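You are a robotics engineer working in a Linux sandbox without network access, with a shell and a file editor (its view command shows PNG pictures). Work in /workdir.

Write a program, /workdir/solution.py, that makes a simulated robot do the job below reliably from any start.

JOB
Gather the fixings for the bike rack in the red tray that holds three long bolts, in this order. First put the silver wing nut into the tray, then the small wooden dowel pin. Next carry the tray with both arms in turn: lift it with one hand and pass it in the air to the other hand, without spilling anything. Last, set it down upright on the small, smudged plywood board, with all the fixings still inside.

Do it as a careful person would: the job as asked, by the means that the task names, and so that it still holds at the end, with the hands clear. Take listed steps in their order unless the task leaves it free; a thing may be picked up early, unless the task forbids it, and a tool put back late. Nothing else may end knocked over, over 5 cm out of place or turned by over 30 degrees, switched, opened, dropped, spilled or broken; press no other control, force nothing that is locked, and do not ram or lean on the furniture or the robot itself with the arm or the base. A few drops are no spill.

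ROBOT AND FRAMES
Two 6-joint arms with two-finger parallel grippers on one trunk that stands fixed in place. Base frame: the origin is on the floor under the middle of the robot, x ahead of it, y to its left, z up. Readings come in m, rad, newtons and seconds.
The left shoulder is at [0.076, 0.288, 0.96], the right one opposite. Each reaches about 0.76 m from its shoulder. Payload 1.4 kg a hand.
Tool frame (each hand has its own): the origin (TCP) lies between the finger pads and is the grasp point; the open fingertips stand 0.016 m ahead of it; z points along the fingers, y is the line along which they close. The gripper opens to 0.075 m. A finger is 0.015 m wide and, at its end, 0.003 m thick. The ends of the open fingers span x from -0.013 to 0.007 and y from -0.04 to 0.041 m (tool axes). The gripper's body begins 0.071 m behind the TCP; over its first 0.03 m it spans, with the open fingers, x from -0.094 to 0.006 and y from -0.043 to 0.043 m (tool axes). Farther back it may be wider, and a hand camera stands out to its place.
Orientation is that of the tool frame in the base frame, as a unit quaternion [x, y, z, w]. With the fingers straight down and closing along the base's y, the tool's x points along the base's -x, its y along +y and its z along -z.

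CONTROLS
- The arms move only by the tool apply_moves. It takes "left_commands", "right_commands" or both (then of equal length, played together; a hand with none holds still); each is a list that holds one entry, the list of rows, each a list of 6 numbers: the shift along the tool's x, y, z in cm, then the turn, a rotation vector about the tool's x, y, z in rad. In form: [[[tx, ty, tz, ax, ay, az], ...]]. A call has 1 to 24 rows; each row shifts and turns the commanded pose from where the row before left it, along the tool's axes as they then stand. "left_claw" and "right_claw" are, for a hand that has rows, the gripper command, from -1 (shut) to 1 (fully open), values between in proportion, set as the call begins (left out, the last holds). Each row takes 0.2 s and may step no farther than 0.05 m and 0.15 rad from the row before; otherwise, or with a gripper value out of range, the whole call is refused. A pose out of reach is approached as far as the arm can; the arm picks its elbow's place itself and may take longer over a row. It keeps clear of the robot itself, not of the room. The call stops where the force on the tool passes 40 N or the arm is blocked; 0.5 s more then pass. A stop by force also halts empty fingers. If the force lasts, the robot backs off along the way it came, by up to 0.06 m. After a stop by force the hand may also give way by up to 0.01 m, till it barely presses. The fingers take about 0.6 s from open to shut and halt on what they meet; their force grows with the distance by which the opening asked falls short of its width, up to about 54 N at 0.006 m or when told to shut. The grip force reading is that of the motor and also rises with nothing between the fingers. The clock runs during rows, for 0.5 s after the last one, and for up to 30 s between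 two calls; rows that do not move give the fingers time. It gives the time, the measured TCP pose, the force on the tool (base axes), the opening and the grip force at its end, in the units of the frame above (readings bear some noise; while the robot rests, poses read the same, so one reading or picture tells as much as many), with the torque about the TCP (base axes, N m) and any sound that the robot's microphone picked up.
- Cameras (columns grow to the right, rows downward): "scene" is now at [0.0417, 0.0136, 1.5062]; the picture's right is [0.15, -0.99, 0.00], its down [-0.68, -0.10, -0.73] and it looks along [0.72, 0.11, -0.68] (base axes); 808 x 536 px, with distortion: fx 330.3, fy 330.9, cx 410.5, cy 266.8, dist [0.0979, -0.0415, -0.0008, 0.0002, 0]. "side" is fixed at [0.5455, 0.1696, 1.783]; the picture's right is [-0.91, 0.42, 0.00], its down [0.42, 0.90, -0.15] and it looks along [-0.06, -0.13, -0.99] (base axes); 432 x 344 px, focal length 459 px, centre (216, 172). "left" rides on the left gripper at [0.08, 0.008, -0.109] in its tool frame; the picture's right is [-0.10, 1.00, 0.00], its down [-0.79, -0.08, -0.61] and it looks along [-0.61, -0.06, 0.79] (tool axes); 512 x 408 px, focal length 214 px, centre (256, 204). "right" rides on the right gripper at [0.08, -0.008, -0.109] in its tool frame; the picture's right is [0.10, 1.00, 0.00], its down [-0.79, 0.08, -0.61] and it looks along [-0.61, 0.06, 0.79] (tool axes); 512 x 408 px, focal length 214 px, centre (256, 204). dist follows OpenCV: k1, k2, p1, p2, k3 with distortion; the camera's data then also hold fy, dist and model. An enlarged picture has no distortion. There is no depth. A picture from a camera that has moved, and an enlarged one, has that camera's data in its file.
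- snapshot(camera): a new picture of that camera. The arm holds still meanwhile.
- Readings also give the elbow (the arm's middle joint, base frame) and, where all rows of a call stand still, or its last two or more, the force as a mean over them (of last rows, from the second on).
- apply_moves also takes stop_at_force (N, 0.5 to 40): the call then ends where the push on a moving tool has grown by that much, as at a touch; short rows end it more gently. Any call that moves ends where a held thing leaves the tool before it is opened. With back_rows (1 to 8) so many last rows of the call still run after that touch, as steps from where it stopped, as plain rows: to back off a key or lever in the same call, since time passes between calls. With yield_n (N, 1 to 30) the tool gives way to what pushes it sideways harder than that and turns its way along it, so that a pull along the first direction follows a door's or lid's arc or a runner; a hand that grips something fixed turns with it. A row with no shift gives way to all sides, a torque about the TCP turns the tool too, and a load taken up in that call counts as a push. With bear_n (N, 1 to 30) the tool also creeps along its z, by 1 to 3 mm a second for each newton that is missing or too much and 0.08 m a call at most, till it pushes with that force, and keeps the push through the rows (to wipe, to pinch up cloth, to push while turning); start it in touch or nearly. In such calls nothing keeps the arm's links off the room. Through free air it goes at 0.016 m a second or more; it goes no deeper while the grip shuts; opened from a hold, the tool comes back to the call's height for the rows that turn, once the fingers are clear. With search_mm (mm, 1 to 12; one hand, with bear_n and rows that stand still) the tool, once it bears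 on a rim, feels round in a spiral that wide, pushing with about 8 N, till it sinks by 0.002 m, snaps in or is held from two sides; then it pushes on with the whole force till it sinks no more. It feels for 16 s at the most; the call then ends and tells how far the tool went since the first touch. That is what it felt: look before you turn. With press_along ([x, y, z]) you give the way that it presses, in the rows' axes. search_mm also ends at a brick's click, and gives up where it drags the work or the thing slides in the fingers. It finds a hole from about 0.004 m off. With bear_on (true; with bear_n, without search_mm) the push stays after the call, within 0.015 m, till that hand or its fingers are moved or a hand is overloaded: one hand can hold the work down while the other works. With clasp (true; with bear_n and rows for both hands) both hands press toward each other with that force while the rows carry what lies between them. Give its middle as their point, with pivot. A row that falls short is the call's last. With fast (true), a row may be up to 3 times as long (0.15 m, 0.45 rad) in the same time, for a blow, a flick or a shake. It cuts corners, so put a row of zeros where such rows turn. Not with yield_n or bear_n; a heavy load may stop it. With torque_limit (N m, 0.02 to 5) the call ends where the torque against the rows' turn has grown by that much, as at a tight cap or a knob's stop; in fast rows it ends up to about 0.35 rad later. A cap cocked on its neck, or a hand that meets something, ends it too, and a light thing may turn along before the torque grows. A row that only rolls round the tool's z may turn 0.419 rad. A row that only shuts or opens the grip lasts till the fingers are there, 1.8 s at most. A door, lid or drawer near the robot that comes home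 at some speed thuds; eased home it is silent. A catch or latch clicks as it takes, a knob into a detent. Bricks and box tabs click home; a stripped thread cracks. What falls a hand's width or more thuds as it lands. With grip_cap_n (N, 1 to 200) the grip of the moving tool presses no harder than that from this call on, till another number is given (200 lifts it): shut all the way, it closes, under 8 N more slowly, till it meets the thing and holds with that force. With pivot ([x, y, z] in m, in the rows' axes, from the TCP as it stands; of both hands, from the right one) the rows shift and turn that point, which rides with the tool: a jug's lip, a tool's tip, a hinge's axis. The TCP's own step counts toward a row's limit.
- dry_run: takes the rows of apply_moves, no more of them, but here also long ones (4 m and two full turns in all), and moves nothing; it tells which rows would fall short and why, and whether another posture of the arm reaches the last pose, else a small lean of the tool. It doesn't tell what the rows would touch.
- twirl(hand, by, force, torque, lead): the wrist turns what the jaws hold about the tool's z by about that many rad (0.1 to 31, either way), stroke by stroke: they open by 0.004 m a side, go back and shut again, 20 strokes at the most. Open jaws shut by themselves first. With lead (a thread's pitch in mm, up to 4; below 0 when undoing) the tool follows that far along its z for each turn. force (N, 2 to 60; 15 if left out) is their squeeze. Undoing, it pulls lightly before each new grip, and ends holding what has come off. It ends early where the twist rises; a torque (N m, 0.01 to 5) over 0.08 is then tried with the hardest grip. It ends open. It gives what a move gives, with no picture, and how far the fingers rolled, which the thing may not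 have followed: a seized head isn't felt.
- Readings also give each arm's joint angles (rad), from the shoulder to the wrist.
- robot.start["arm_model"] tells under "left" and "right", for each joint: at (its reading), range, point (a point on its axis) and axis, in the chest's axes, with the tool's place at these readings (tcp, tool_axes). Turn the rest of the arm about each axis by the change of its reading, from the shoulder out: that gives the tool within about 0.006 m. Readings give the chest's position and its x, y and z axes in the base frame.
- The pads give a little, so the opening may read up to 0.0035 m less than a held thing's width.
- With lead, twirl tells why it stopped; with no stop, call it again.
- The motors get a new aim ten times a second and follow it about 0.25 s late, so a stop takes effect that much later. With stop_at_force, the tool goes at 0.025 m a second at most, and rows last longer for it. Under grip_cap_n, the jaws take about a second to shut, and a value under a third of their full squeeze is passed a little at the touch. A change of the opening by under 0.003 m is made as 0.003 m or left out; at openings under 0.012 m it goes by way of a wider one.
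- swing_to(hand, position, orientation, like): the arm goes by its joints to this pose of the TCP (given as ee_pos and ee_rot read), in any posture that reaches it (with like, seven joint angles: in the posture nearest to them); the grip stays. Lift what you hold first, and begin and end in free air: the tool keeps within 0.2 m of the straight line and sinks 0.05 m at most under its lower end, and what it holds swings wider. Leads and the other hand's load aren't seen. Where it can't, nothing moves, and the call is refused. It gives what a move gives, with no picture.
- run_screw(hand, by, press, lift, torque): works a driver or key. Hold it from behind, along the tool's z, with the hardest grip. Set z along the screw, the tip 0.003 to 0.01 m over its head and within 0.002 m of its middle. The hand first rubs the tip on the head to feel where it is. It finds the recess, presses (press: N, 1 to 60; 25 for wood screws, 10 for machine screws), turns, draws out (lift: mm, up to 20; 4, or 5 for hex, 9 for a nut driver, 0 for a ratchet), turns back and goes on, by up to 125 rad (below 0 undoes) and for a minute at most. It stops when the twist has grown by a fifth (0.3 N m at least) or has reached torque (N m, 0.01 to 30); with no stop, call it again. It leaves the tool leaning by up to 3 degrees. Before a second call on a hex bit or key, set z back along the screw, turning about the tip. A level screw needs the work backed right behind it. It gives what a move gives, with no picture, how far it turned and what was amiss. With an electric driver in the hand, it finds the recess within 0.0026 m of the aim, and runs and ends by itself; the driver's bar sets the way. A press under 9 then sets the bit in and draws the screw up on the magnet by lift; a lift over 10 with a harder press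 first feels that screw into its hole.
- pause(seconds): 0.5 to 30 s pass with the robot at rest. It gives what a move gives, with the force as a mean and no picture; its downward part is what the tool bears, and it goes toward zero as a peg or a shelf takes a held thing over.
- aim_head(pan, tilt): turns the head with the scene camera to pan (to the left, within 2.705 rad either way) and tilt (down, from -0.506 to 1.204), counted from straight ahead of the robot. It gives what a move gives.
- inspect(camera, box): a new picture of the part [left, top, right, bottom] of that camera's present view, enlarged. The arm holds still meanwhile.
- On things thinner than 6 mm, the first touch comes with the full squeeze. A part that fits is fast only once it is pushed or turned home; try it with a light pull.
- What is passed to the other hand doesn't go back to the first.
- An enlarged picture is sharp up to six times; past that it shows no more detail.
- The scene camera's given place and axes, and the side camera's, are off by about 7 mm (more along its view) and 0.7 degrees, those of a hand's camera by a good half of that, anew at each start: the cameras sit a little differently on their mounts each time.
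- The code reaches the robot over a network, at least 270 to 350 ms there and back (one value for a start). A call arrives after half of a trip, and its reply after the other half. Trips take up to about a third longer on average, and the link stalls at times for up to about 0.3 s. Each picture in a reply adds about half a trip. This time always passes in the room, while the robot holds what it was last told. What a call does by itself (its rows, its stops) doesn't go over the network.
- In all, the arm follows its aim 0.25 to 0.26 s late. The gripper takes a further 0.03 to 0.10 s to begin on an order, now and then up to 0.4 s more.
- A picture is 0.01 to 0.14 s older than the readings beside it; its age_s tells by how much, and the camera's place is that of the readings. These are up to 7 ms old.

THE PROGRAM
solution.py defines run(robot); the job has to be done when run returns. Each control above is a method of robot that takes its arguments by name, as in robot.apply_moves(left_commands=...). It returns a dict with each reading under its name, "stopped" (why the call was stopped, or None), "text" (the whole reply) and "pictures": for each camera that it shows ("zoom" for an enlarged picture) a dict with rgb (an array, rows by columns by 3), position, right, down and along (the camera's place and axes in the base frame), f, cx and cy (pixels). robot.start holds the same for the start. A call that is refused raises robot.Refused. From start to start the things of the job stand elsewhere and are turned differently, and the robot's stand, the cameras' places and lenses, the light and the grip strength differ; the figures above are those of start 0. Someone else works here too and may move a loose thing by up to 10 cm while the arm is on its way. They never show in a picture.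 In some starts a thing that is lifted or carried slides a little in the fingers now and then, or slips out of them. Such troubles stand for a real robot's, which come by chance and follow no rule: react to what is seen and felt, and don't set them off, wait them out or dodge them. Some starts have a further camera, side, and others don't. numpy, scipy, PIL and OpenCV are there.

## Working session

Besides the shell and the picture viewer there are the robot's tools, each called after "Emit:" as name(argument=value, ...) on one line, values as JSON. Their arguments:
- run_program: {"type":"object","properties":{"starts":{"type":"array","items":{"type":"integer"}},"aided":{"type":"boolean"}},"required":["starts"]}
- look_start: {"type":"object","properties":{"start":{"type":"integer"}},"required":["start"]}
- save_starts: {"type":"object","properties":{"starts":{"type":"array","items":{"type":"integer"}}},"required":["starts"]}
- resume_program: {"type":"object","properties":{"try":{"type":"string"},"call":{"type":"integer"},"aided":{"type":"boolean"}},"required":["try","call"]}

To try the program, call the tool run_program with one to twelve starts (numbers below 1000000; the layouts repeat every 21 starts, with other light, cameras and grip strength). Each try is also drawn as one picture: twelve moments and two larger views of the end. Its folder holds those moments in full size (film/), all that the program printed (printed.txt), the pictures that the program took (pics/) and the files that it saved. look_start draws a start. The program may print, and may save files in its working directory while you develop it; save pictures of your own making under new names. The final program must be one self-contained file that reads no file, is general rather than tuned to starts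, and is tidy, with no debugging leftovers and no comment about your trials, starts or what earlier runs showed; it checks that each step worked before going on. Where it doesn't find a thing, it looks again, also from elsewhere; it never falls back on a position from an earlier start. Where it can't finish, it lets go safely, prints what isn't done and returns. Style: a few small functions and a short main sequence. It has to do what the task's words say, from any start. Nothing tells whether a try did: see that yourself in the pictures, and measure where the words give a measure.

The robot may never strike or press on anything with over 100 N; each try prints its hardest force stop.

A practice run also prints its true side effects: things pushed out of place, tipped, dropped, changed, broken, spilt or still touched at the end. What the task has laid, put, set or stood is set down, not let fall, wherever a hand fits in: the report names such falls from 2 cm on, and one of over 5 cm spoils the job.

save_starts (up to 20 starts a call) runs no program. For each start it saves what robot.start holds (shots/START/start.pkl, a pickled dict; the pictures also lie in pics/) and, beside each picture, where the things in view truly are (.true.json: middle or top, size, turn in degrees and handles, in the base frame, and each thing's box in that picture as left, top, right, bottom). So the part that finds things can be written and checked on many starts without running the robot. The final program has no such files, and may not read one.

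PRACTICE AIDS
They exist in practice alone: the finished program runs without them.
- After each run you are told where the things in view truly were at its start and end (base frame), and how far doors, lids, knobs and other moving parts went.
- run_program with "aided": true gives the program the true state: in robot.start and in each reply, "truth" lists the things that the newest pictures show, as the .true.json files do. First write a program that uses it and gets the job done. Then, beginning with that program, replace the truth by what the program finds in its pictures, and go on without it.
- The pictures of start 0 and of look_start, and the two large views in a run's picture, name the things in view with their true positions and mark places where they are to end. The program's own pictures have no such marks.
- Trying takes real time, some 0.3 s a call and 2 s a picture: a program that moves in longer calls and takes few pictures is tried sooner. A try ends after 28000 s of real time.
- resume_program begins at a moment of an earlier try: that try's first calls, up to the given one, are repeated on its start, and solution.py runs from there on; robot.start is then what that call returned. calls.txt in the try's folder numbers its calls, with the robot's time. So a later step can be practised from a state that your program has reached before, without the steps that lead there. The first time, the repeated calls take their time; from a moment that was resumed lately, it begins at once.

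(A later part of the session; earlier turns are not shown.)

```bash
cd /workdir && cat src/3_chain.py src/4_arm.py src/5_cell.py
```

```text
# ---------------------------------------------------------------- moving

def angle_about(axis, a, b):
    return np.arctan2(dot(axis, np.cross(a, b)), dot(a, b) - dot(a, axis) * dot(b, axis))


class Reach:
    """Closed-form inverse kinematics of one arm, from the robot's model of it."""

    def __init__(self, model, chest):
        joints = [0, 1, 3, 4, 5, 6]
        self.rest, self.limits = np.array(model["at"])[joints], np.array(model["range"])[joints]
        self.points, self.axes = np.array(model["point"])[joints] + chest, unit(np.array(model["axis"])[joints])
        self.tool = frame(np.add(model["tcp"], chest), Rotation.from_matrix(np.array(model["tool_axes"]).T).as_matrix())
        self.wrist = self.points[5] + self.axes[5] * dot(self.points[4] - self.points[5], self.axes[5])
        self.base = self.points[0]

    def room(self, pose):
        """How far tool poses are from a joint's limit (rad) or from full stretch (eighths of a metre)."""
        moved = pose @ np.linalg.inv(self.tool)
        axes = moved[..., :3, :3]
        wrist = axes @ self.wrist + moved[..., :3, 3] - self.base
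        ahead = np.cross(self.axes[1], UP)
        q1 = angle_about(self.axes[0], ahead, wrist)
        first = turn(q1[..., None] * self.axes[0])
        pitch_axis, roll_axis = first @ self.axes[1], axes @ self.axes[5]
        side = np.sign(dot(np.cross(self.axes[1], self.axes[5]), self.axes[4]))
        yaw_axis = side * unit(np.cross(pitch_axis, roll_axis))
        pitch = angle_about(pitch_axis, first @ self.axes[4], yaw_axis)
        q5 = angle_about(yaw_axis, turn(pitch[..., None] * pitch_axis) @ first @ self.axes[5], roll_axis)
        q6 = angle_about(roll_axis, yaw_axis, axes @ self.axes[4])
        shoulder, elbow, fourth, centre = (complex(dot(p - self.base, ahead), p[2] - self.base[2])
                                           for p in (*self.points[1:4], self.wrist))
        goal = np.hypot(wrist[..., 0], wrist[..., 1]) + 1j * wrist[..., 2]
        goal = goal - (centre - fourth) * np.exp(-1j * pitch) - shoulder
        upper, fore = elbow - shoulder, fourth - elbow
        bend = np.arccos(np.clip((abs(goal) ** 2 - abs(upper) ** 2 - abs(fore) ** 2) / (2 * abs(upper * fore)), -1, 1))
        q2 = np.angle(upper * (abs(upper) + abs(fore) * np.exp(-1j * bend)) / goal)
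        q3 = bend + np.angle(fore / upper)
        joints = wrap(self.rest + np.stack([q1, q2, q3, pitch - q2 - q3, q5, q6], -1))
        room = np.minimum(joints - self.limits[:, 0], self.limits[:, 1] - joints).min(-1)
        return np.minimum(room, 8 * (abs(upper) + abs(fore) - abs(goal)))

    def arc(self, start, goal, shares):
        """Poses at these shares of the way from start to goal, swinging round the shoulder."""
        ends = []
        for pose in (start, goal):
            x, y, z = pose[:3, 3] - self.base
            bearing = np.arctan2(y, x)
            angles = Rotation.from_matrix(turn(-bearing * UP) @ pose[:3, :3] @ hand_axes(0)).as_euler("YXZ")
            ends.append([bearing, np.hypot(x, y), z, *angles])
        bearing, radius, z, *angles = (ends[0] + np.outer(shares, np.subtract(ends[1], ends[0]))).T
        axes = Rotation.from_euler("YXZ", np.transpose(angles)).as_matrix() @ hand_axes(0)
        return level(self.base, bearing) @ frame(points(radius, 0, z), axes)


def rows_between(poses):
    steps = np.linalg.inv(poses[:-1]) @ poses[1:]
    return np.c_[100 * steps[:, :3, 3], Rotation.from_matrix(steps[:, :3, :3]).as_rotvec()]


class Arm:
    """One arm. Its poses are the readings, corrected by what its camera and its touches have shown."""

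    def __init__(self, robot, name, side):
        self.robot, self.name, self.side, self.reply = robot, name, side, robot.start
        self.reach = Reach(robot.start["arm_model"][name], np.array(robot.start["chest position"]))
        self.shift, self.twist = np.zeros(3), np.eye(3)     # from the reading to the true pose
        self.mount = None       # how far the camera sits from its given place
        self.load = None        # the kind of thing held
        self.hold = None        # the hand's pose in the frame of that thing
        self.refuge = None      # the hand's pose for putting that thing down if need be

    @property
    def reading(self):
        return frame(self.reply[self.name + "_ee_pos"], Rotation.from_quat(self.reply[self.name + "_ee_rot"]).as_matrix())

    @property
    def pose(self):
        return frame(self.reading[:3, 3] + self.shift, self.twist @ self.reading[:3, :3])

    @property
    def opening(self):
        return self.reply[self.name + "_opening"]

    def as_read(self, pose):
        return frame(pose[..., :3, 3] - self.shift, self.twist.T @ pose[..., :3, :3])

    def room(self, poses):
        return self.reach.room(self.as_read(poses))

    def send(self, rows, **options):
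        self.reply = self.robot.apply_moves(**{self.name + "_commands": [np.asarray(rows, float).tolist()]}, **options)
        if self.load and self.opening < 0.0008:
            lost, self.load = self.load, None
            raise Setback(f"the {lost.name} slipped out of the {self.name} hand")
        require(not self.reply["stopped"], f"the {self.name} arm stopped: {self.reply['stopped']}")

    def grip(self, opening):
        self.load = None
        self.send([[0] * 6], **{self.name + "_claw": min(2 * opening / OPEN - 1, 1.0)})

    def step(self, goal):
        """One smooth move from the measured pose toward goal; the joints' friction may leave it short."""
        ends = self.reading, self.as_read(goal)
        rows = rows_between(self.reach.arc(*ends, np.linspace(0, 1, 11)))
        effort = max(np.linalg.norm(rows[:, :3], axis=1).max() / 4.5, np.linalg.norm(rows[:, 3:], axis=1).max() / 0.14)
        time = np.linspace(0, 1, int(effort * (30 if self.load is TRAY else 16)) + 2)
        rows = rows_between(self.reach.arc(*ends, time ** 2 * (3 - 2 * time)))
        for part in np.array_split(rows, (len(rows) + 23) // 24):
            self.send(part)

    def move(self, goal):
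        """Go to goal through free air; with the tray in stages, so that it keeps its height."""
        if self.load is TRAY:
            stages = int(apart(self.pose, goal) / 0.04) + 1
            for pose in self.reach.arc(self.pose, goal, np.arange(stages + 1) / stages)[1:-1]:
                self.step(pose)
        for _ in range(3):
            self.step(goal)
            error = np.linalg.norm((self.pose - goal)[:3, 3])
            require(error < 0.065, f"the {self.name} arm is held up")
            if error < 0.006:
                break

    def creep(self, goal, height):
        """Go up or down in small steps to that height over goal, or down till a touch; gives the height reached."""
        now = self.pose[2, 3] - goal[2, 3]
        way = np.sign(height - now)
        for _ in range(50):
            if way * (height - now) < 0.002:
                return now
            self.step(backed(goal, now + np.clip(height - now, -0.006, 0.006)))
            now = self.pose[2, 3] - goal[2, 3]
            if way < 0 and self.reply[self.name + "_ft_force"][2] > TOUCH:
                self.step(frame(0.008 * UP) @ self.pose)
                return now
        raise Setback(f"the {self.name} arm is held up")

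    def rise(self, height, gently=0.0):
        """Draw the hand up to that height, or as far as it reaches; the first part gently."""
        start = self.pose
        lifts = [lift for lift in np.arange(0, height - start[2, 3], 0.005) if self.room(backed(start, lift)) > 0.02]
        if len(lifts) > 2:
            self.creep(start, min(gently, lifts[-1]))
            if lifts[-1] > gently:
                self.move(backed(start, lifts[-1]))

    def park(self):
        """Go up and aside, out of the head camera's view of the bench."""
        aside = frame([0.3, 0.52 * self.side, 1.0], hand_axes(0.6 * self.side, 0.3))
        if apart(self.pose, aside) > 0.05:
            self.rise(BENCH + HOVER)
            self.move(aside)

    def look(self):
        picture = self.robot.snapshot(camera=self.name)["pictures"][self.name]
        return View(picture, self.pose @ frame(self.mount) @ np.linalg.inv(self.reading))

    def find_mount(self):
        """Work out from the open fingertips where the camera sits; if they don't show well, try elsewhere."""
        self.grip(OPEN)
        for x, y in ((0.34, 0.3), (0.42, 0.22), (0.42, 0.34), (0.46, 0.14), (None, None)):
            picture = self.robot.inspect(camera=self.name, box=[156, 90, 356, 250])["pictures"]["zoom"]
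            view, flip = View(picture, np.linalg.inv(self.reading)), np.diag([1, -1, 1, 1])
            (score, one), (other_score, other) = (search(v, FINGER, FINGER_TIP, 0.012, yaws=np.zeros(1))
                                                  for v in (view, view.moved(flip)))
            one, other, camera = one[:3, 3], (flip @ other)[:3, 3], view.pose[:3, 3]
            if min(score, other_score) > 0.7 and abs(one[0] - other[0]) < 0.0015:
                scale = 2 * FINGER_TIP[1] / (one[1] - other[1])
                self.mount = FINGER_TIP * [1, 0, 1] + scale * (camera - (one + other) / 2) - camera
                return
            require(x, f"the {self.name} camera doesn't show its fingertips")
            self.move(frame([x, y * self.side, 0.95], hand_axes(0, 0.2)))

    def correct(self, true):
        """Take this as the hand's true pose."""
        shift, twist = (true - self.reading)[:3, 3], true[:3, :3] @ self.reading[:3, :3].T
        require(np.linalg.norm(shift) < 0.05 and Rotation.from_matrix(twist).magnitude() < 0.22,
                "the tray isn't where it was")
        self.shift, self.twist = shift, twist

    def see_tray(self, guess, shift, tilt):
        """The hand's pose in the frame of the tray, as the hand's camera shows it."""
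        share, seen = fit_tray(self.look(), guess, self.pose[:3, 3], shift, tilt)
        require(share > 0.25, f"the {self.name} camera doesn't show the tray where it was")
        return np.linalg.inv(seen) @ self.pose

    def align(self, tray):
        """Correct the readings by how the hand's camera sees the tray, whose pose is known."""
        self.correct(tray @ self.see_tray(tray, 0.015, 0.07))


class Cell:
    """The robot and what it knows of the bench."""

    def __init__(self, robot):
        self.robot = robot
        self.arms = [Arm(robot, "left", 1), Arm(robot, "right", -1)]
        self.place = {}         # pose of each thing, at the middle of its underside
        self.eyes = {}          # whole view of each fixed camera
        self.depth_fix = None   # how the head camera is off along its view
        self.overview = self.bare = self.contents = None
        self.before = {}        # the tray's contents before each fixing went in
        self.receiver = None    # the arm to which the tray has been passed

    def zoom(self, middle, half, camera="scene"):
        if camera not in self.eyes:
            self.eyes[camera] = View(self.robot.snapshot(camera=camera)["pictures"][camera])
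        corners = self.eyes[camera].pixel(middle + mirrored([[*np.broadcast_to(half, 2), 0]]))
        corners = np.clip(corners, 0, self.eyes[camera].log.shape[1::-1])
        box = np.r_[corners.min(0), corners.max(0)].astype(int).tolist()
        view = View(self.robot.inspect(camera=camera, box=box)["pictures"]["zoom"])
        return view.moved(self.depth_fix) if camera == "scene" and self.depth_fix is not None else view

    def survey(self):
        """With the arms aside, see where the bench is bare, where the tray stands and what is in it."""
        for arm in self.arms:
            arm.park()
        self.overview = self.zoom(WORK_MIDDLE, WORK_HALF + 0.03)
        hue = self.overview.tone((-1, 1, 0))
        usual = np.percentile(self.overview.from_above(hue, WORK_MIDDLE, WORK_HALF / 2, 0.004), 45)
        self.bare = cv2.blur(np.float32(np.abs(hue - usual) < 0.07), (45, 45))
        rough = self.find(TRAY)
        view = self.zoom(rough[:3, 3] + 0.02 * UP, 0.13)
        share, tray = fit_tray(view, rough, rough[:3, 3], 0.02, np.array([0.02, 0.02, 0.1]))
        require(share > 0.5, "the tray doesn't show as standing upright")
        self.contents = tray_contents(view, tray)
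        if self.depth_fix is None:
            self.depth_fix = frame(view.pose[:3, 2] * (BENCH - tray[2, 3]) / view.pose[2, 2])
            self.overview, tray = self.overview.moved(self.depth_fix), self.depth_fix @ tray
        base = BENCH + (BOARD.size[2] if self.receiver and apart(tray, self.place[BOARD]) < 0.07 else 0)
        ray = (tray - view.pose)[:3, 3]
        self.place[TRAY] = level(tray[:3, 3] + ray * (base - tray[2, 3]) / ray[2], yaw_of(tray))

    def looks(self, kind):
        """Ever more thorough rounds of looking, each a list of views with the middle and half size of their zones."""
        def zones(rows, columns):
            half = WORK_HALF / [rows, columns]
            x, y = grid(np.arange(1 - rows, rows, 2), np.arange(1 - columns, columns, 2))
            return [(middle, half + 0.005) for middle in WORK_MIDDLE + points(x * half[0], y * half[1], 0)]

        def zoomed(rows, columns, camera="scene"):
            return [(self.zoom(middle, half + kind.size[0] / 2, camera), middle, half) for middle, half in zones(rows, columns)]

        def from_hand(middle, half):
            arm = self.arms[int(middle[1] < 0)]
            self.arms[int(middle[1] >= 0)].park()
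            arm.move(frame([min(middle[0] - 0.05, 0.47), middle[1], 0.93], hand_axes(0, 0.15)))
            return arm.look(), middle, half

        yield zoomed(1, 2) if kind in (NUT, DOWEL) else [(self.overview, WORK_MIDDLE, WORK_HALF)]
        yield zoomed(2, 4)
        if "side" in self.robot.start["pictures"]:
            yield zoomed(1, 2, "side")
        views = [from_hand(*zone) for zone in zones(2, 4)]
        for arm in self.arms:
            arm.park()
        yield views

    def spot(self, kind, views, least=0.68):
        """Note the best match in a round of looking if it is good enough; tells whether it is."""
        found = []
        for view, middle, half in views:
            on_bench = self.overview.from_above(self.bare, middle, half, kind.step) > 0.4
            found.append(search(view, kind, middle, half, on_bench if kind in (NUT, DOWEL) else 1.0))
        score, pose = max(found, key=lambda entry: entry[0])
        if score > least:
            self.place[kind] = pose
        return score > least

    def find(self, kind):
        require(any(self.spot(kind, views) for views in self.looks(kind)), f"the {kind.name} is nowhere to be seen")
        return self.place[kind]

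    def glance(self, kind, least=0.68):
        """One look for a thing that may be hidden or gone; tells whether it was seen."""
        return self.spot(kind, next(self.looks(kind)), least)

    def sight(self, arm, kind, within):
        """Locate a fixing anew with the hand's camera; gives the shift from where it was thought to be."""
        before = self.place[kind][:3, 3]
        score, self.place[kind] = search(arm.look(), kind, before, within)
        require(score > 0.6, f"the {kind.name} is no longer where it was")
        return self.place[kind][:3, 3] - before

    def watch(self, arm):
        """See how the carried tray sits in the hand and, if the head camera has a clear view of it, where it is."""
        arm.hold = arm.see_tray(arm.pose @ np.linalg.inv(arm.hold), 0.005, 0.1)
        guess = arm.pose @ np.linalg.inv(arm.hold)
        view = self.zoom(guess[:3, 3] + 0.02 * UP, 0.14)
        share, tray = fit_tray(view, guess, arm.pose[:3, 3], np.array([0.006, 0.006, 0.0003]), 0.02)
        if share > 0.6:
            arm.correct(tray @ arm.hold)
        self.place[TRAY] = arm.pose @ np.linalg.inv(arm.hold)
        return self.place[TRAY]


def tray_contents(view, tray):
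    """Map of what isn't red on the tray's floor, in square millimetres."""
    red = np.nan_to_num(tray_mask(view), nan=-1)
    middle = carry(tray, np.array([0.012 * UP]))[0]
    local = view.moved(np.linalg.inv(level(middle, wrap(yaw_of(tray), np.pi))))
    return np.uint8(local.from_above(red, np.zeros(3), (0.066, 0.041), 0.001) < 0)
```

```bash
cd /workdir && cat src/6_plan.py src/7_job.py
```

```text
# ---------------------------------------------------------------- planning

def hand_points():
    """Points on the edges of the fingers, a little open, and on the camera, in the tool frame."""
    back = np.linspace(0, 1, 10)
    edges = [points(x, side * (AJAR / 2 + thick * (0.003 + 0.025 * back)), 0.015 - 0.076 * back)
             for x in (0.006, -0.006 - 0.088 * back) for side in (1, -1) for thick in (0, 1)]
    return np.vstack(edges + [points(*grid([0.076, 0.1], [-0.02, 0, 0.02], [-0.132, -0.108]))])


HAND = hand_points()
PINCH = np.array([0.001, 0.0, 0.012])       # where the fingertips hold a small thing, in the tool frame
DRAFT = 0.17                                # outward slope of the tray's walls


def clearance(cell, hands, ignore):
    """Least distance of each hand pose from the things on the bench; the tray counts as its walls."""
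    spots, gap = carry(hands, HAND), np.full(len(hands), np.inf)
    for kind, pose in cell.place.items():
        if kind not in ignore:
            local = carry(np.linalg.inv(pose), spots)
            beside = (np.abs(local[..., :2]) - np.array(kind.size[:2]) / 2).max(-1)
            if kind is TRAY:
                beside = np.abs(beside + 0.004) - 0.004
            gap = np.minimum(gap, np.maximum(beside, local[..., 2] - kind.size[2]).min(1))
    return gap


def cheapest(cell, arm, hands, cost, height, ignore):
    """Cost and index of the best of some hand poses that are clear of things and in reach, also from height over them."""
    room = np.minimum(arm.room(hands), arm.room(backed(hands, height)))
    usable = np.flatnonzero(room > 0.06)
    gap = clearance(cell, hands[usable], ignore)
    total = np.full(len(hands), np.inf)
    total[usable] = (cost[usable] + (np.maximum(0.2 - room[usable], 0) / 0.08) ** 2
                     + np.where(gap > 0, (np.maximum(0.016 - gap, 0) / 0.004) ** 2, np.inf))
    return total.min(), total.argmin()


def plan_pinch(cell, arm, kind, spots, yaw, freedom, spot_cost=0.0):
    """Cost and hand pose for fingertips down at one of the spots, heading along yaw within about freedom."""
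    spot, askew, lean, roll = grid(np.arange(len(spots)), np.radians(np.arange(-180, 180, 10)),
                                   np.linspace(0, 0.75, 11), np.linspace(-0.32, 0.32, 9))
    axes = hand_axes(yaw + askew, lean, roll)
    offset = -axes @ PINCH
    offset[:, 2] = -(axes @ (HAND * [1, 0.4, 1]).T)[:, 2].min(1)
    hands, askew = frame(spots[spot] + offset, axes), np.abs(wrap(askew, np.pi))
    cost = np.where(askew < 2 * freedom, (askew / freedom) ** 2, np.inf) + (lean / 0.5) ** 2 + (roll / 0.16) ** 2
    cost += 0.5 * (1 - axes[:, :, 1] @ arm.pose[:3, 1])
    cost, best = cheapest(cell, arm, hands, cost + (spot_cost + np.zeros(len(spots)))[spot], HOVER, [kind])
    return cost, hands[best]


def plan_pick(cell, arm, kind):
    return plan_pinch(cell, arm, kind, cell.place[kind][None, :3, 3], yaw_of(cell.place[kind]), 0.28)


def plan_release(cell, arm, kind):
    """Aim for a groove between the bolts, in the part of the tray that is kept for this fixing."""
    tray = level(cell.place[TRAY][:3, 3], wrap(yaw_of(cell.place[TRAY]), np.pi))
    spots = carry(tray, points([0.02, -0.02, 0], 0.014 if kind is NUT else -0.014, 0.004))
    return plan_pinch(cell, arm, kind, spots, yaw_of(tray), 1.0)


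def wall_grips(arm, wall, lean, slide=0.0):
    """Hand poses, in the tray's frame, that grip a wall with the tray toward the other arm; odd walls are short."""
    spot = points(slide, arm.side * np.where(wall % 2, 0.079, 0.054), 0.034)
    return level(np.zeros(3), wall * np.pi / 2) @ frame(spot, hand_axes(0, lean, -arm.side * DRAFT))


def plan_lift(cell, arm, walls=range(4)):
    """Cost, wall and hand pose for lifting the tray; a short wall leaves the hands more room for passing it."""
    wall, lean, slide = grid(walls, np.linspace(0.5, 0.9, 9), np.linspace(-0.02, 0.02, 5))
    hands = cell.place[TRAY] @ wall_grips(arm, wall, lean, slide)
    cost = 3 * (1 - wall % 2) + ((lean - 0.6) / 0.2) ** 2 + (slide / 0.008) ** 2
    cost, best = cheapest(cell, arm, hands, cost, CARRY + 0.015, [TRAY])
    return cost, wall[best], hands[best]


def plan_landing(cell, arm, hold):
    """Cost and pose of the tray on the middle of the board, in line with it as far as the arm allows."""
    askew = np.radians(np.arange(-180, 180, 5))
    trays = level(cell.place[BOARD][:3, 3] + BOARD.size[2] * UP, yaw_of(cell.place[BOARD]) + askew)
    swing = np.arccos(np.clip(dot((trays @ hold)[:, :3, 1], arm.pose[:3, 1]), -1, 1))
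    cost, best = cheapest(cell, arm, trays @ hold, np.abs(wrap(askew, np.pi)) / 0.08 + swing, CARRY, [TRAY])
    return cost, trays[best]


def plan_taking(cell, arm, wall):
    """Hand pose on the carried tray, clear of the other arm and leaning so that the board can be reached."""
    holds = wall_grips(arm, np.array(wall), np.linspace(0.3, 0.8, 6))
    costs = [plan_landing(cell, arm, hold)[0] + ((lean - 0.6) / 0.2) ** 2 for hold, lean in zip(holds, np.linspace(0.3, 0.8, 6))]
    for index in np.argsort(costs):
        hand = cell.place[TRAY] @ holds[index]
        if np.isfinite(costs[index]) and arm.room(np.array([hand, backed(hand, HOVER)])).min() > 0.12:
            closer = frame([0, -0.015 * arm.side, 0]) @ hand
            rows = rows_between(np.array([arm.reading, arm.as_read(backed(hand, HOVER)), arm.as_read(closer)]))
            if "fall short" not in cell.robot.dry_run(**{arm.name + "_commands": [rows.tolist()]})["text"]:
                return hand
    raise Setback(f"the {arm.name} hand can't take the tray over")


# ---------------------------------------------------------------- the steps of the job

def planned(plan, complaint):
    require(np.isfinite(plan[0]), complaint)
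    return plan[-1]


def take(arm, kind, pose, least, most):
    """Shut the fingers on a thing that lies at pose, and check by the opening that they have it."""
    arm.grip(0.0)
    require(least < arm.opening < most, f"the {arm.name} hand missed the {kind.name}")
    arm.hold, arm.refuge = np.linalg.inv(pose) @ arm.pose, arm.pose


def release(arm):
    arm.grip(AJAR if arm.load is TRAY else arm.opening + 0.012)
    arm.rise(arm.pose[2, 3] + 0.06, gently=0.03)


def pick(cell, arm, kind):
    """Pick a fixing off the bench; with its fingertips down on the bench, the hand checks its aim once more."""
    complaint = f"the {kind.name} is out of reach"
    arm.grip(AJAR)
    arm.move(backed(planned(plan_pick(cell, arm, kind), complaint), HOVER))
    cell.sight(arm, kind, 0.045)
    hand = planned(plan_pick(cell, arm, kind), complaint)
    arm.move(backed(hand, HOVER))
    arm.move(backed(hand, 0.04))
    hand = frame(cell.sight(arm, kind, 0.025)) @ hand
    for _ in range(3):
        arm.shift[2] -= arm.creep(hand, -0.025)
        hand = frame(cell.sight(arm, kind, 0.02)) @ hand
        if apart(hand, arm.pose) < 0.006:
            break
        arm.creep(hand, 0.006)
    take(arm, kind, cell.place[kind], 0.004, 0.02)
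    arm.load = kind
    arm.rise(hand[2, 3] + HOVER, gently=0.012)


def put_down(arm, hand, over, beyond):
    """From over the hand's pose, lower what it holds till it rests, at most beyond under that pose, and let go."""
    arm.move(backed(hand, over))
    height = arm.creep(hand, -beyond)
    require(0.003 - beyond < height < over - 0.008, f"the {arm.load.name} doesn't come to rest where it should")
    release(arm)


def over_tray(cell, arm, kind):
    """Bring the hand over the tray and let it see the tray; gives the hand's pose for releasing a fixing there."""
    for look in (True, False):
        hand = planned(plan_release(cell, arm, kind), "the tray is out of reach")
        arm.move(backed(hand, HOVER))
        if look:
            arm.align(cell.place[TRAY])
    return hand


def bring_nearer(cell, arm, kind):
    """Lay a fixing on bare bench toward the tray, for the other hand."""
    bare = cell.overview.from_above(cell.bare, WORK_MIDDLE, WORK_HALF, 0.02) > 0.97
    spots = WORK_MIDDLE + 0.02 * np.pad(np.argwhere(bare) - np.array(bare.shape) // 2, ((0, 0), (0, 1)))
    distance = np.linalg.norm(spots - [0.5, -0.06 * arm.side, BENCH], axis=1)
    near = np.argsort(distance)[:12]
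    hand = planned(plan_pinch(cell, arm, kind, spots[near], 0.6 * arm.side, 1.0, distance[near] / 0.02), "no bare spot")
    arm.move(backed(hand, HOVER))
    put_down(arm, hand, 0.04, 0.025)


def has_gone_in(cell, kind):
    """Whether the tray shows something that it didn't before the fixing was fetched."""
    new = cell.contents & ~cv2.dilate(cell.before.setdefault(kind, cell.contents), np.ones((3, 3)))
    return cv2.morphologyEx(new, cv2.MORPH_OPEN, np.ones((3, 3))).sum() > 30


def gather(cell, kind):
    """Put one fixing into the tray."""
    cell.survey()
    if has_gone_in(cell, kind) and not cell.glance(kind):
        return
    cell.find(BOARD)
    cell.find(kind)
    if kind is NUT:
        cell.glance(DOWEL)
    plans = [(plan_pick(cell, arm, kind)[0], min(plan_release(cell, arm, kind)[0], 100)) for arm in cell.arms]
    best = np.argmin(np.sum(plans, 1))
    arm = cell.arms[best]
    if plans[best][1] == 100:
        pick(cell, arm, kind)
        bring_nearer(cell, arm, kind)
        raise Setback(f"the {kind.name} had to be brought within the other hand's reach")
    over_tray(cell, arm, kind)
    pick(cell, arm, kind)
    put_down(arm, over_tray(cell, arm, kind), 0.045, 0.02)
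    del cell.place[kind]
    cell.survey()
    require(not cell.glance(kind, 0.8 if has_gone_in(cell, kind) else 0.68), f"the {kind.name} isn't in the tray")


def grip_wall(cell, arm, hand):
    """From over it, put the fingers round a wall of the tray and shut them."""
    arm.move(backed(hand, 0.055))
    arm.align(cell.place[TRAY])
    arm.move(backed(hand, 0.04))
    require(arm.creep(hand, 0.0) < 0.008, "the fingers didn't get round the tray's wall")
    take(arm, TRAY, cell.place[TRAY], 0.001, 0.006)


def lift_tray(cell, arm):
    """Lift the tray by a wall; gives that wall's number."""
    arm.grip(AJAR)
    plan = plan_lift(cell, arm)
    arm.move(backed(planned(plan, "the tray is out of reach"), HOVER - 0.015))
    arm.align(cell.place[TRAY])
    grip_wall(cell, arm, planned(plan_lift(cell, arm, [plan[1]]), "the tray is out of reach"))
    arm.load = TRAY
    arm.rise(arm.pose[2, 3] + BENCH + CARRY - cell.place[TRAY][2, 3], gently=0.02)
    return plan[1]


def pass_tray(cell, giver, taker, wall):
    """Hold the tray level before the chest, and let the other hand take it by the opposite wall."""
    x = np.clip((cell.place[TRAY] + cell.place[BOARD])[0, 3] / 2, 0.5, 0.56)
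    meeting = level([x, 0.0, BENCH + CARRY], -wall * np.pi / 2)
    for _ in range(3):
        giver.move(meeting @ giver.hold)
        if tilt_of(cell.watch(giver)) < 0.05:
            break
    taker.grip(AJAR)
    hand = plan_taking(cell, taker, wall)
    taker.move(backed(hand, HOVER))
    taker.align(cell.watch(giver))
    grip_wall(cell, taker, hand)
    taker.load, cell.receiver = TRAY, taker
    taker.refuge = plan_landing(cell, taker, taker.hold)[1] @ taker.hold
    release(giver)
    giver.park()


def land_tray(cell, arm):
    """Set the tray down on the board, guided by the head camera."""
    cell.glance(BOARD)
    for _ in range(2):
        cell.watch(arm)
        arm.refuge = planned(plan_landing(cell, arm, arm.hold), "the board is out of reach") @ arm.hold
        arm.move(backed(arm.refuge, CARRY - BOARD.size[2]))
    put_down(arm, arm.refuge, 0.03, 0.04)


def move_tray(cell):
    """Carry the tray to the board with both arms in turn; once passed, it stays with the hand that took it."""
    cell.survey()
    if cell.receiver:
        cell.glance(BOARD)
        lift_tray(cell, cell.receiver)
    else:
        cell.find(BOARD)
        giver, taker = sorted(cell.arms, key=lambda arm: plan_lift(cell, arm)[0])
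        pass_tray(cell, giver, taker, lift_tray(cell, giver))
    land_tray(cell, cell.receiver)
    cell.survey()
    cell.glance(BOARD)
    require(apart(cell.place[TRAY], cell.place[BOARD]) < 0.02, "the tray isn't on the middle of the board")


def let_go(cell):
    """Open the empty hand, put what the other holds back down, and draw both away."""
    for arm in sorted(cell.arms, key=lambda arm: arm.load is not None):
        try:
            if arm.load:
                arm.rise(arm.refuge[2, 3] + CARRY)
                arm.move(backed(arm.refuge, CARRY))
                arm.creep(arm.refuge, -0.04)
            arm.grip(max(arm.opening, AJAR))
            if arm.pose[2, 3] < BENCH + 1.5 * HOVER:
                arm.rise(arm.pose[2, 3] + 0.05, gently=0.03)
            arm.park()
            arm.correct(arm.reading)
        except (Setback, cell.robot.Refused) as setback:
            print("While letting go:", setback)


def succeeds(cell, step, *things):
    for _ in range(TRIES):
        try:
            step(cell, *things)
            return True
        except (Setback, cell.robot.Refused) as setback:
            print("Setback:", setback)
            let_go(cell)
    return False


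def prepare(cell):
    cell.robot.aim_head(pan=0.0, tilt=0.95)
    for arm in cell.arms:
        arm.find_mount()
        arm.park()


def run(robot):
    cell = Cell(robot)
    steps = [("cameras ready", prepare), ("wing nut in the tray", gather, NUT), ("dowel pin in the tray", gather, DOWEL),
             ("tray passed over and set on the board", move_tray)]
    for index, (_, *step) in enumerate(steps):
        if not succeeds(cell, *step):
            print("Not done:", "; ".join(name for name, *_ in steps[index:]))
            return
    print("Done.")
```

```bash
cd /workdir && cat build.sh dev/hook.py tools/sub.py tools/allsights.py tools/sights.py tools/t_sight.py tools/res.py tools/sum.py; ls runs | head -150 | tr '\n' ' '
```

```text
#!/bin/sh
cd /workdir; cat src/[1-9]_*.py > final.py
if [ "$1" = clean ]; then cp final.py solution.py; else cat final.py dev/hook.py > solution.py; fi
python3 -c "import solution" && wc -l final.py


# ======== practice-only logging ========
import pickle as _pickle, traceback as _tb, time as _time
_f=None; _T={}; _n=[0]; _store=[]
def _say(*a): print(*a,file=_f,flush=True)
def _mm(v): return np.round(1000*np.asarray(v),1).tolist()
def _dg(A): return np.round(np.degrees(Rotation.from_matrix(A[:3,:3]).as_rotvec()),1).tolist()
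def _hand(P):
    y,r,p=np.degrees(Rotation.from_matrix(P[:3,:3]@hand_axes(0)).as_euler('ZXY')); return '%s y%.0f l%.0f r%.0f'%(np.round(P[:3,3],3).tolist(),y,-p,r)
class _Spy:
    def __init__(s,r): s._r=r; s.start=r.start; s.Refused=r.Refused; s.calls=0; s._truth(r.start)
    def _truth(s,r):
        for t in r.get('truth') or []:
            if t['name'] in('wing nut','dowel pin','bolt tray','rough plywood blank'):
                key=(t['centre'],t['yaw'],t['tilt'])
                if _T.get(t['name'])!=key: _say('      TRUTH',t['name'],*key)
                _T[t['name']]=key
    def __getattr__(s,name):
        def call(**k):
            r=getattr(s._r,name)(**k); s.calls+=1; s._truth(r)
            extra=[l for l in r['text'].split('\n') if not l.startswith(('time','left_','right_','chest','head')) and 'joints allow' not in l]
            if name in('apply_moves','dry_run') and (extra or r.get('stopped')): _say('   TEXT',name,r.get('stopped'),*extra)
            return r
        return call
def _wrap(owner,name,after):
    fn=owner[name] if isinstance(owner,dict) else getattr(owner,name)
    def w(*a,**k):
        r=fn(*a,**k); after(r,*a,**k); return r
    if isinstance(owner,dict): owner[name]=w
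    else: setattr(owner,name,w)
def _save(im,tag):
    _n[0]+=1; cv2.imwrite('dbg_%02d_%s.jpg'%(_n[0],tag),im); return _n[0]
def _fit(r,view,pose,pivot,shift,tilt):
    im=view.picture['rgb'][...,::-1].copy()
    for Q,c in((pose,(255,128,0)),(r[1],(0,255,0))): cv2.polylines(im,[np.int32(16*cv2.convexHull(np.float32(view.pixel(carry(Q,TRAY_HULL)))).clip(-3000,3000))],True,c,1,cv2.LINE_AA,4)
    _store.append(('fit',_n[0]+1,view.picture,view.correction,pose,pivot,shift,tilt,dict(_T)))
    _say('  FIT #%d share %.2f at %s yaw %.1f tilt %s moved %s %s'%(_save(im,'fit'),r[0],_mm(r[1][:3,3]),np.degrees(yaw_of(r[1])),np.degrees(r[1][:2,2]).round(1).tolist(),_mm((r[1]-pose)[:3,3]),_dg(r[1]@np.linalg.inv(pose))))
def _search(r,view,kind,middle,half,*a,**k):
    n=''
    if np.max(half)<.1 and kind is not FINGER:
        im=view.picture['rgb'][...,::-1].copy()
        for q in view.pixel(carry(r[1],kind.on)): cv2.circle(im,(int(q[0]),int(q[1])),0,(0,255,0),-1)
        _store.append(('search',_n[0]+1,view.picture,view.correction,kind.name,middle,half,dict(_T))); n='#%d'%_save(im,'part')
    _say('  SEARCH',n,kind.name,'%.2f'%r[0],_mm(r[1][:3,3]),'yaw %.0f'%np.degrees(yaw_of(r[1])))
_g=globals()
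_wrap(_g,'fit_tray',_fit); _wrap(_g,'search',_search)
_wrap(Arm,'step',lambda r,a,g:_say(' ',a.robot.calls,'t%.0f'%a.reply['time'],a.name[0],_hand(g),'err',_mm((a.pose-g)[:3,3]),_dg(a.pose@np.linalg.inv(g)),'room %.2f'%a.room(g),'op',a.opening,'F',a.reply[a.name+'_ft_force']))
_wrap(Arm,'grip',lambda r,a,o:_say(' ',a.robot.calls,'GRIP',a.name,o,'->',a.opening,a.reply[a.name+'_finger_force']))
_wrap(Arm,'creep',lambda r,a,g,h:_say('  CREEP',a.name,'to %.0f ends at %.1f'%(1000*h,1000*r)))
_wrap(Cell,'sight',lambda r,c,a,k,w:_say('  SIGHT',k.name,w,'shift',_mm(r),'in hand',_mm(carry(np.linalg.inv(a.pose),c.place[k][None,:3,3]+0.005*UP)[0]-PINCH)))
_wrap(Arm,'align',lambda r,a,t:_say('  ALIGN',a.name,_mm(a.shift),_dg(a.twist)))
_wrap(Arm,'find_mount',lambda r,a:_say('  MOUNT',a.name,_mm(a.mount)))
_wrap(_g,'has_gone_in',lambda r,c,k:_say('  GONE_IN',k.name,r,cv2.morphologyEx(c.contents&~cv2.dilate(c.before[k],np.ones((3,3))),cv2.MORPH_OPEN,np.ones((3,3))).sum()))
for _p in('plan_pick','plan_release','plan_lift'): _wrap(_g,_p,lambda r,c,a,*b,_p=_p:_say('  PLAN',_p,a.name,'%.1f'%r[0],_hand(r[-1])))
def _req(c,m):
    if not c: _say('!! SETBACK',m); raise Setback(m)
require=_req
_run=run
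def run(robot):
    global _f
    _f=open('trace.txt','w'); t0=_time.process_time(); spy=_Spy(robot)
    try: _run(spy)
    except Exception: _say(_tb.format_exc()); print(_tb.format_exc()[-1200:])
    _say('END calls',spy.calls,'cpu %.0f'%(_time.process_time()-t0)); _pickle.dump(_store,open('store.pkl','wb'))
def sub(path, old, new):
    path='/workdir/'+path
    s=open(path).read(); assert s.count(old)==1, (path, old, s.count(old)); open(path,'w').write(s.replace(old,new))
def between(path, a, b, new):
    path='/workdir/'+path
    s=open(path).read(); assert s.count(a)==1,(path,a,s.count(a)); i=s.index(a); j=s.index(b,i) if b else len(s); open(path,'w').write(s[:i]+new+s[j:])
import pickle,glob
out=[]
for d in sorted(glob.glob('runs/01[2-9]_*')+glob.glob('runs/02*_*')):
    try: S=pickle.load(open(d+'/store.pkl','rb'))
    except Exception: continue
    out+=[(d,)+e for e in S if e[0]=='search']
pickle.dump(out,open('/tmp/all.pkl','wb')); print(len(out))
"""Collect the first pick attempts' sights: (run, kind, [views at 9cm, 4cm, touch], touch height)."""
import pickle,re,glob,numpy as np
out=[]
for d in sorted(glob.glob('runs/015_*')):
    S={e[1]:e for e in pickle.load(open(d+'/store.pkl','rb')) if e[0]=='search'}
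    L=open(d+'/trace.txt').read().split('\n'); cur=[]; h=None; lean=None; n=0
    for i,l in enumerate(L):
        m=re.match(r'  SEARCH #(\d+)',l)
        if m:
            e=S[int(m[1])]
            if e[6]==0.045: cur=[e]; h=None
            elif e[6]==0.025 and len(cur)==1: cur.append(e)
            elif e[6]==0.02 and len(cur)==2:
                cur.append(e); out.append((d,e[4],cur,h,lean)); cur=[]
        m=re.match(r'  CREEP \w+ to -25 ends at (\S+)',l)
        if m and h is None: h=float(m[1])/1000; lean=int(re.search(r' l(-?\d+) r',L[i-1])[1])
pickle.dump(out,open('/tmp/sights.pkl','wb')); print(len(out))
import sys; sys.path.insert(0,'/workdir')
import pickle, numpy as np, cv2, final as F
from final import *
D=pickle.load(open('/tmp/sights.pkl','rb')); seen={}; ims=[]
for d,name,es,h,lean in D:
    seen[d,name]=seen.get((d,name),0)+1
    if seen[d,name]>2: continue
    kind=NUT if name=='wing nut' else DOWEL; res=[]
    for k,e in enumerate(es):
        v=View(e[2],e[3])
        if k<2: v=v.moved(frame(-h*UP))
        s,p=search(v,kind,es[2][5],0.025); res.append((s,p))
        if k==2 and kind is NUT:
            im=cv2.resize(e[2]['rgb'][120:240,196:316,::-1],None,fx=2,fy=2,interpolation=cv2.INTER_CUBIC)
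            for q in v.pixel(carry(p,kind.on)): cv2.circle(im,tuple(np.int32((q-[196,120])*2+.5).tolist()),0,(0,255,0),-1)
            cv2.putText(im,f'{d[-2:]} l{lean} {s:.2f}',(2,12),0,.45,(0,255,255)); ims.append(im)
    a=unit((es[2][5]-v.pose[:3,3])*[1,1,0]); b=np.cross(UP,a)
    print(d[-2:],name[:4],'lean %2d h %4.1f'%(lean,1000*h),' | '.join('%.2f %5.1f %5.1f'%(s,1000*(p[:3,3]-es[2][5])@a,1000*(p[:3,3]-es[2][5])@b) for s,p in res))
ims+= [ims[0]*0]*(-len(ims)%6)
cv2.imwrite('/tmp/m.png',np.vstack([np.hstack(ims[i:i+6]) for i in range(0,len(ims),6)]))
"""One line per run from the trace's truth lines."""
import sys,glob,re,numpy as np
for d in sorted(glob.glob('runs/%s*'%sys.argv[1]),key=lambda s:(s.split('_')[0],int(s.split('start')[1].split('_')[0]))):
    T={}; first={}; sb=[]; end=''
    for l in open(d+'/trace.txt'):
        m=re.match(r'\s+TRUTH (.*) (\[.*\]) (\S+) (\S+)',l)
        if m: T[m[1]]=(np.array(eval(m[2])),float(m[3]),float(m[4])); first.setdefault(m[1],T[m[1]])
        if l.startswith('!!'): sb.append(l[11:].strip())
        if l.startswith('END'): end=l.strip()
    try:
        t,b=T['bolt tray'],T['rough plywood blank']
        print(d[5:],'off',np.round(1000*(t[0]-b[0])).astype(int),'askew %.0f'%((t[1]-b[1]+90)%180-90),'tilt',t[2],'board moved %.0f'%(1000*np.linalg.norm(b[0]-first['rough plywood blank'][0])),end[4:],sb)
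    except KeyError: print(d,end,sb)
import sys,glob,re
pat=sys.argv[1]; keys=sys.argv[2:] or ['!!','TEXT apply','Traceback','Error','END']
for d in sorted(glob.glob('runs/%s*'%pat),key=lambda s:(s.split('_')[0],int(s.split('start')[1].split('_')[0]))):
    try: L=open(d+'/trace.txt').read().split('\n')
    except Exception as e: print(d,e); continue
    print('==',d)
    for i,l in enumerate(L):
        if any(k in l for k in keys): print('  ',i+1,l.strip()[:190])
003_start0 004_start0 004_start1 004_start13 004_start2 004_start4 004_start8 005_start0 006_start0 007_start0 008_start0 009_start21 009_start22 009_start23 009_start24 009_start25 009_start26 009_start27 009_start28 009_start29 009_start30 009_start31 009_start32 010_start33 010_start34 010_start35 010_start36 010_start37 010_start38 010_start39 010_start40 010_start41 010_start44 010_start48 010_start56 011_start22 012_start22 013_start21 013_start23 013_start24 013_start25 013_start26 013_start27 013_start28 013_start29 013_start30 013_start31 014_start23 014_start24 014_start26 014_start32 014_start33 014_start34 014_start35 014_start36 014_start37 014_start38 014_start39 014_start40 015_start24 015_start33 015_start38 015_start39 015_start41 015_start42 015_start43 015_start45 015_start46 015_start47 
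```

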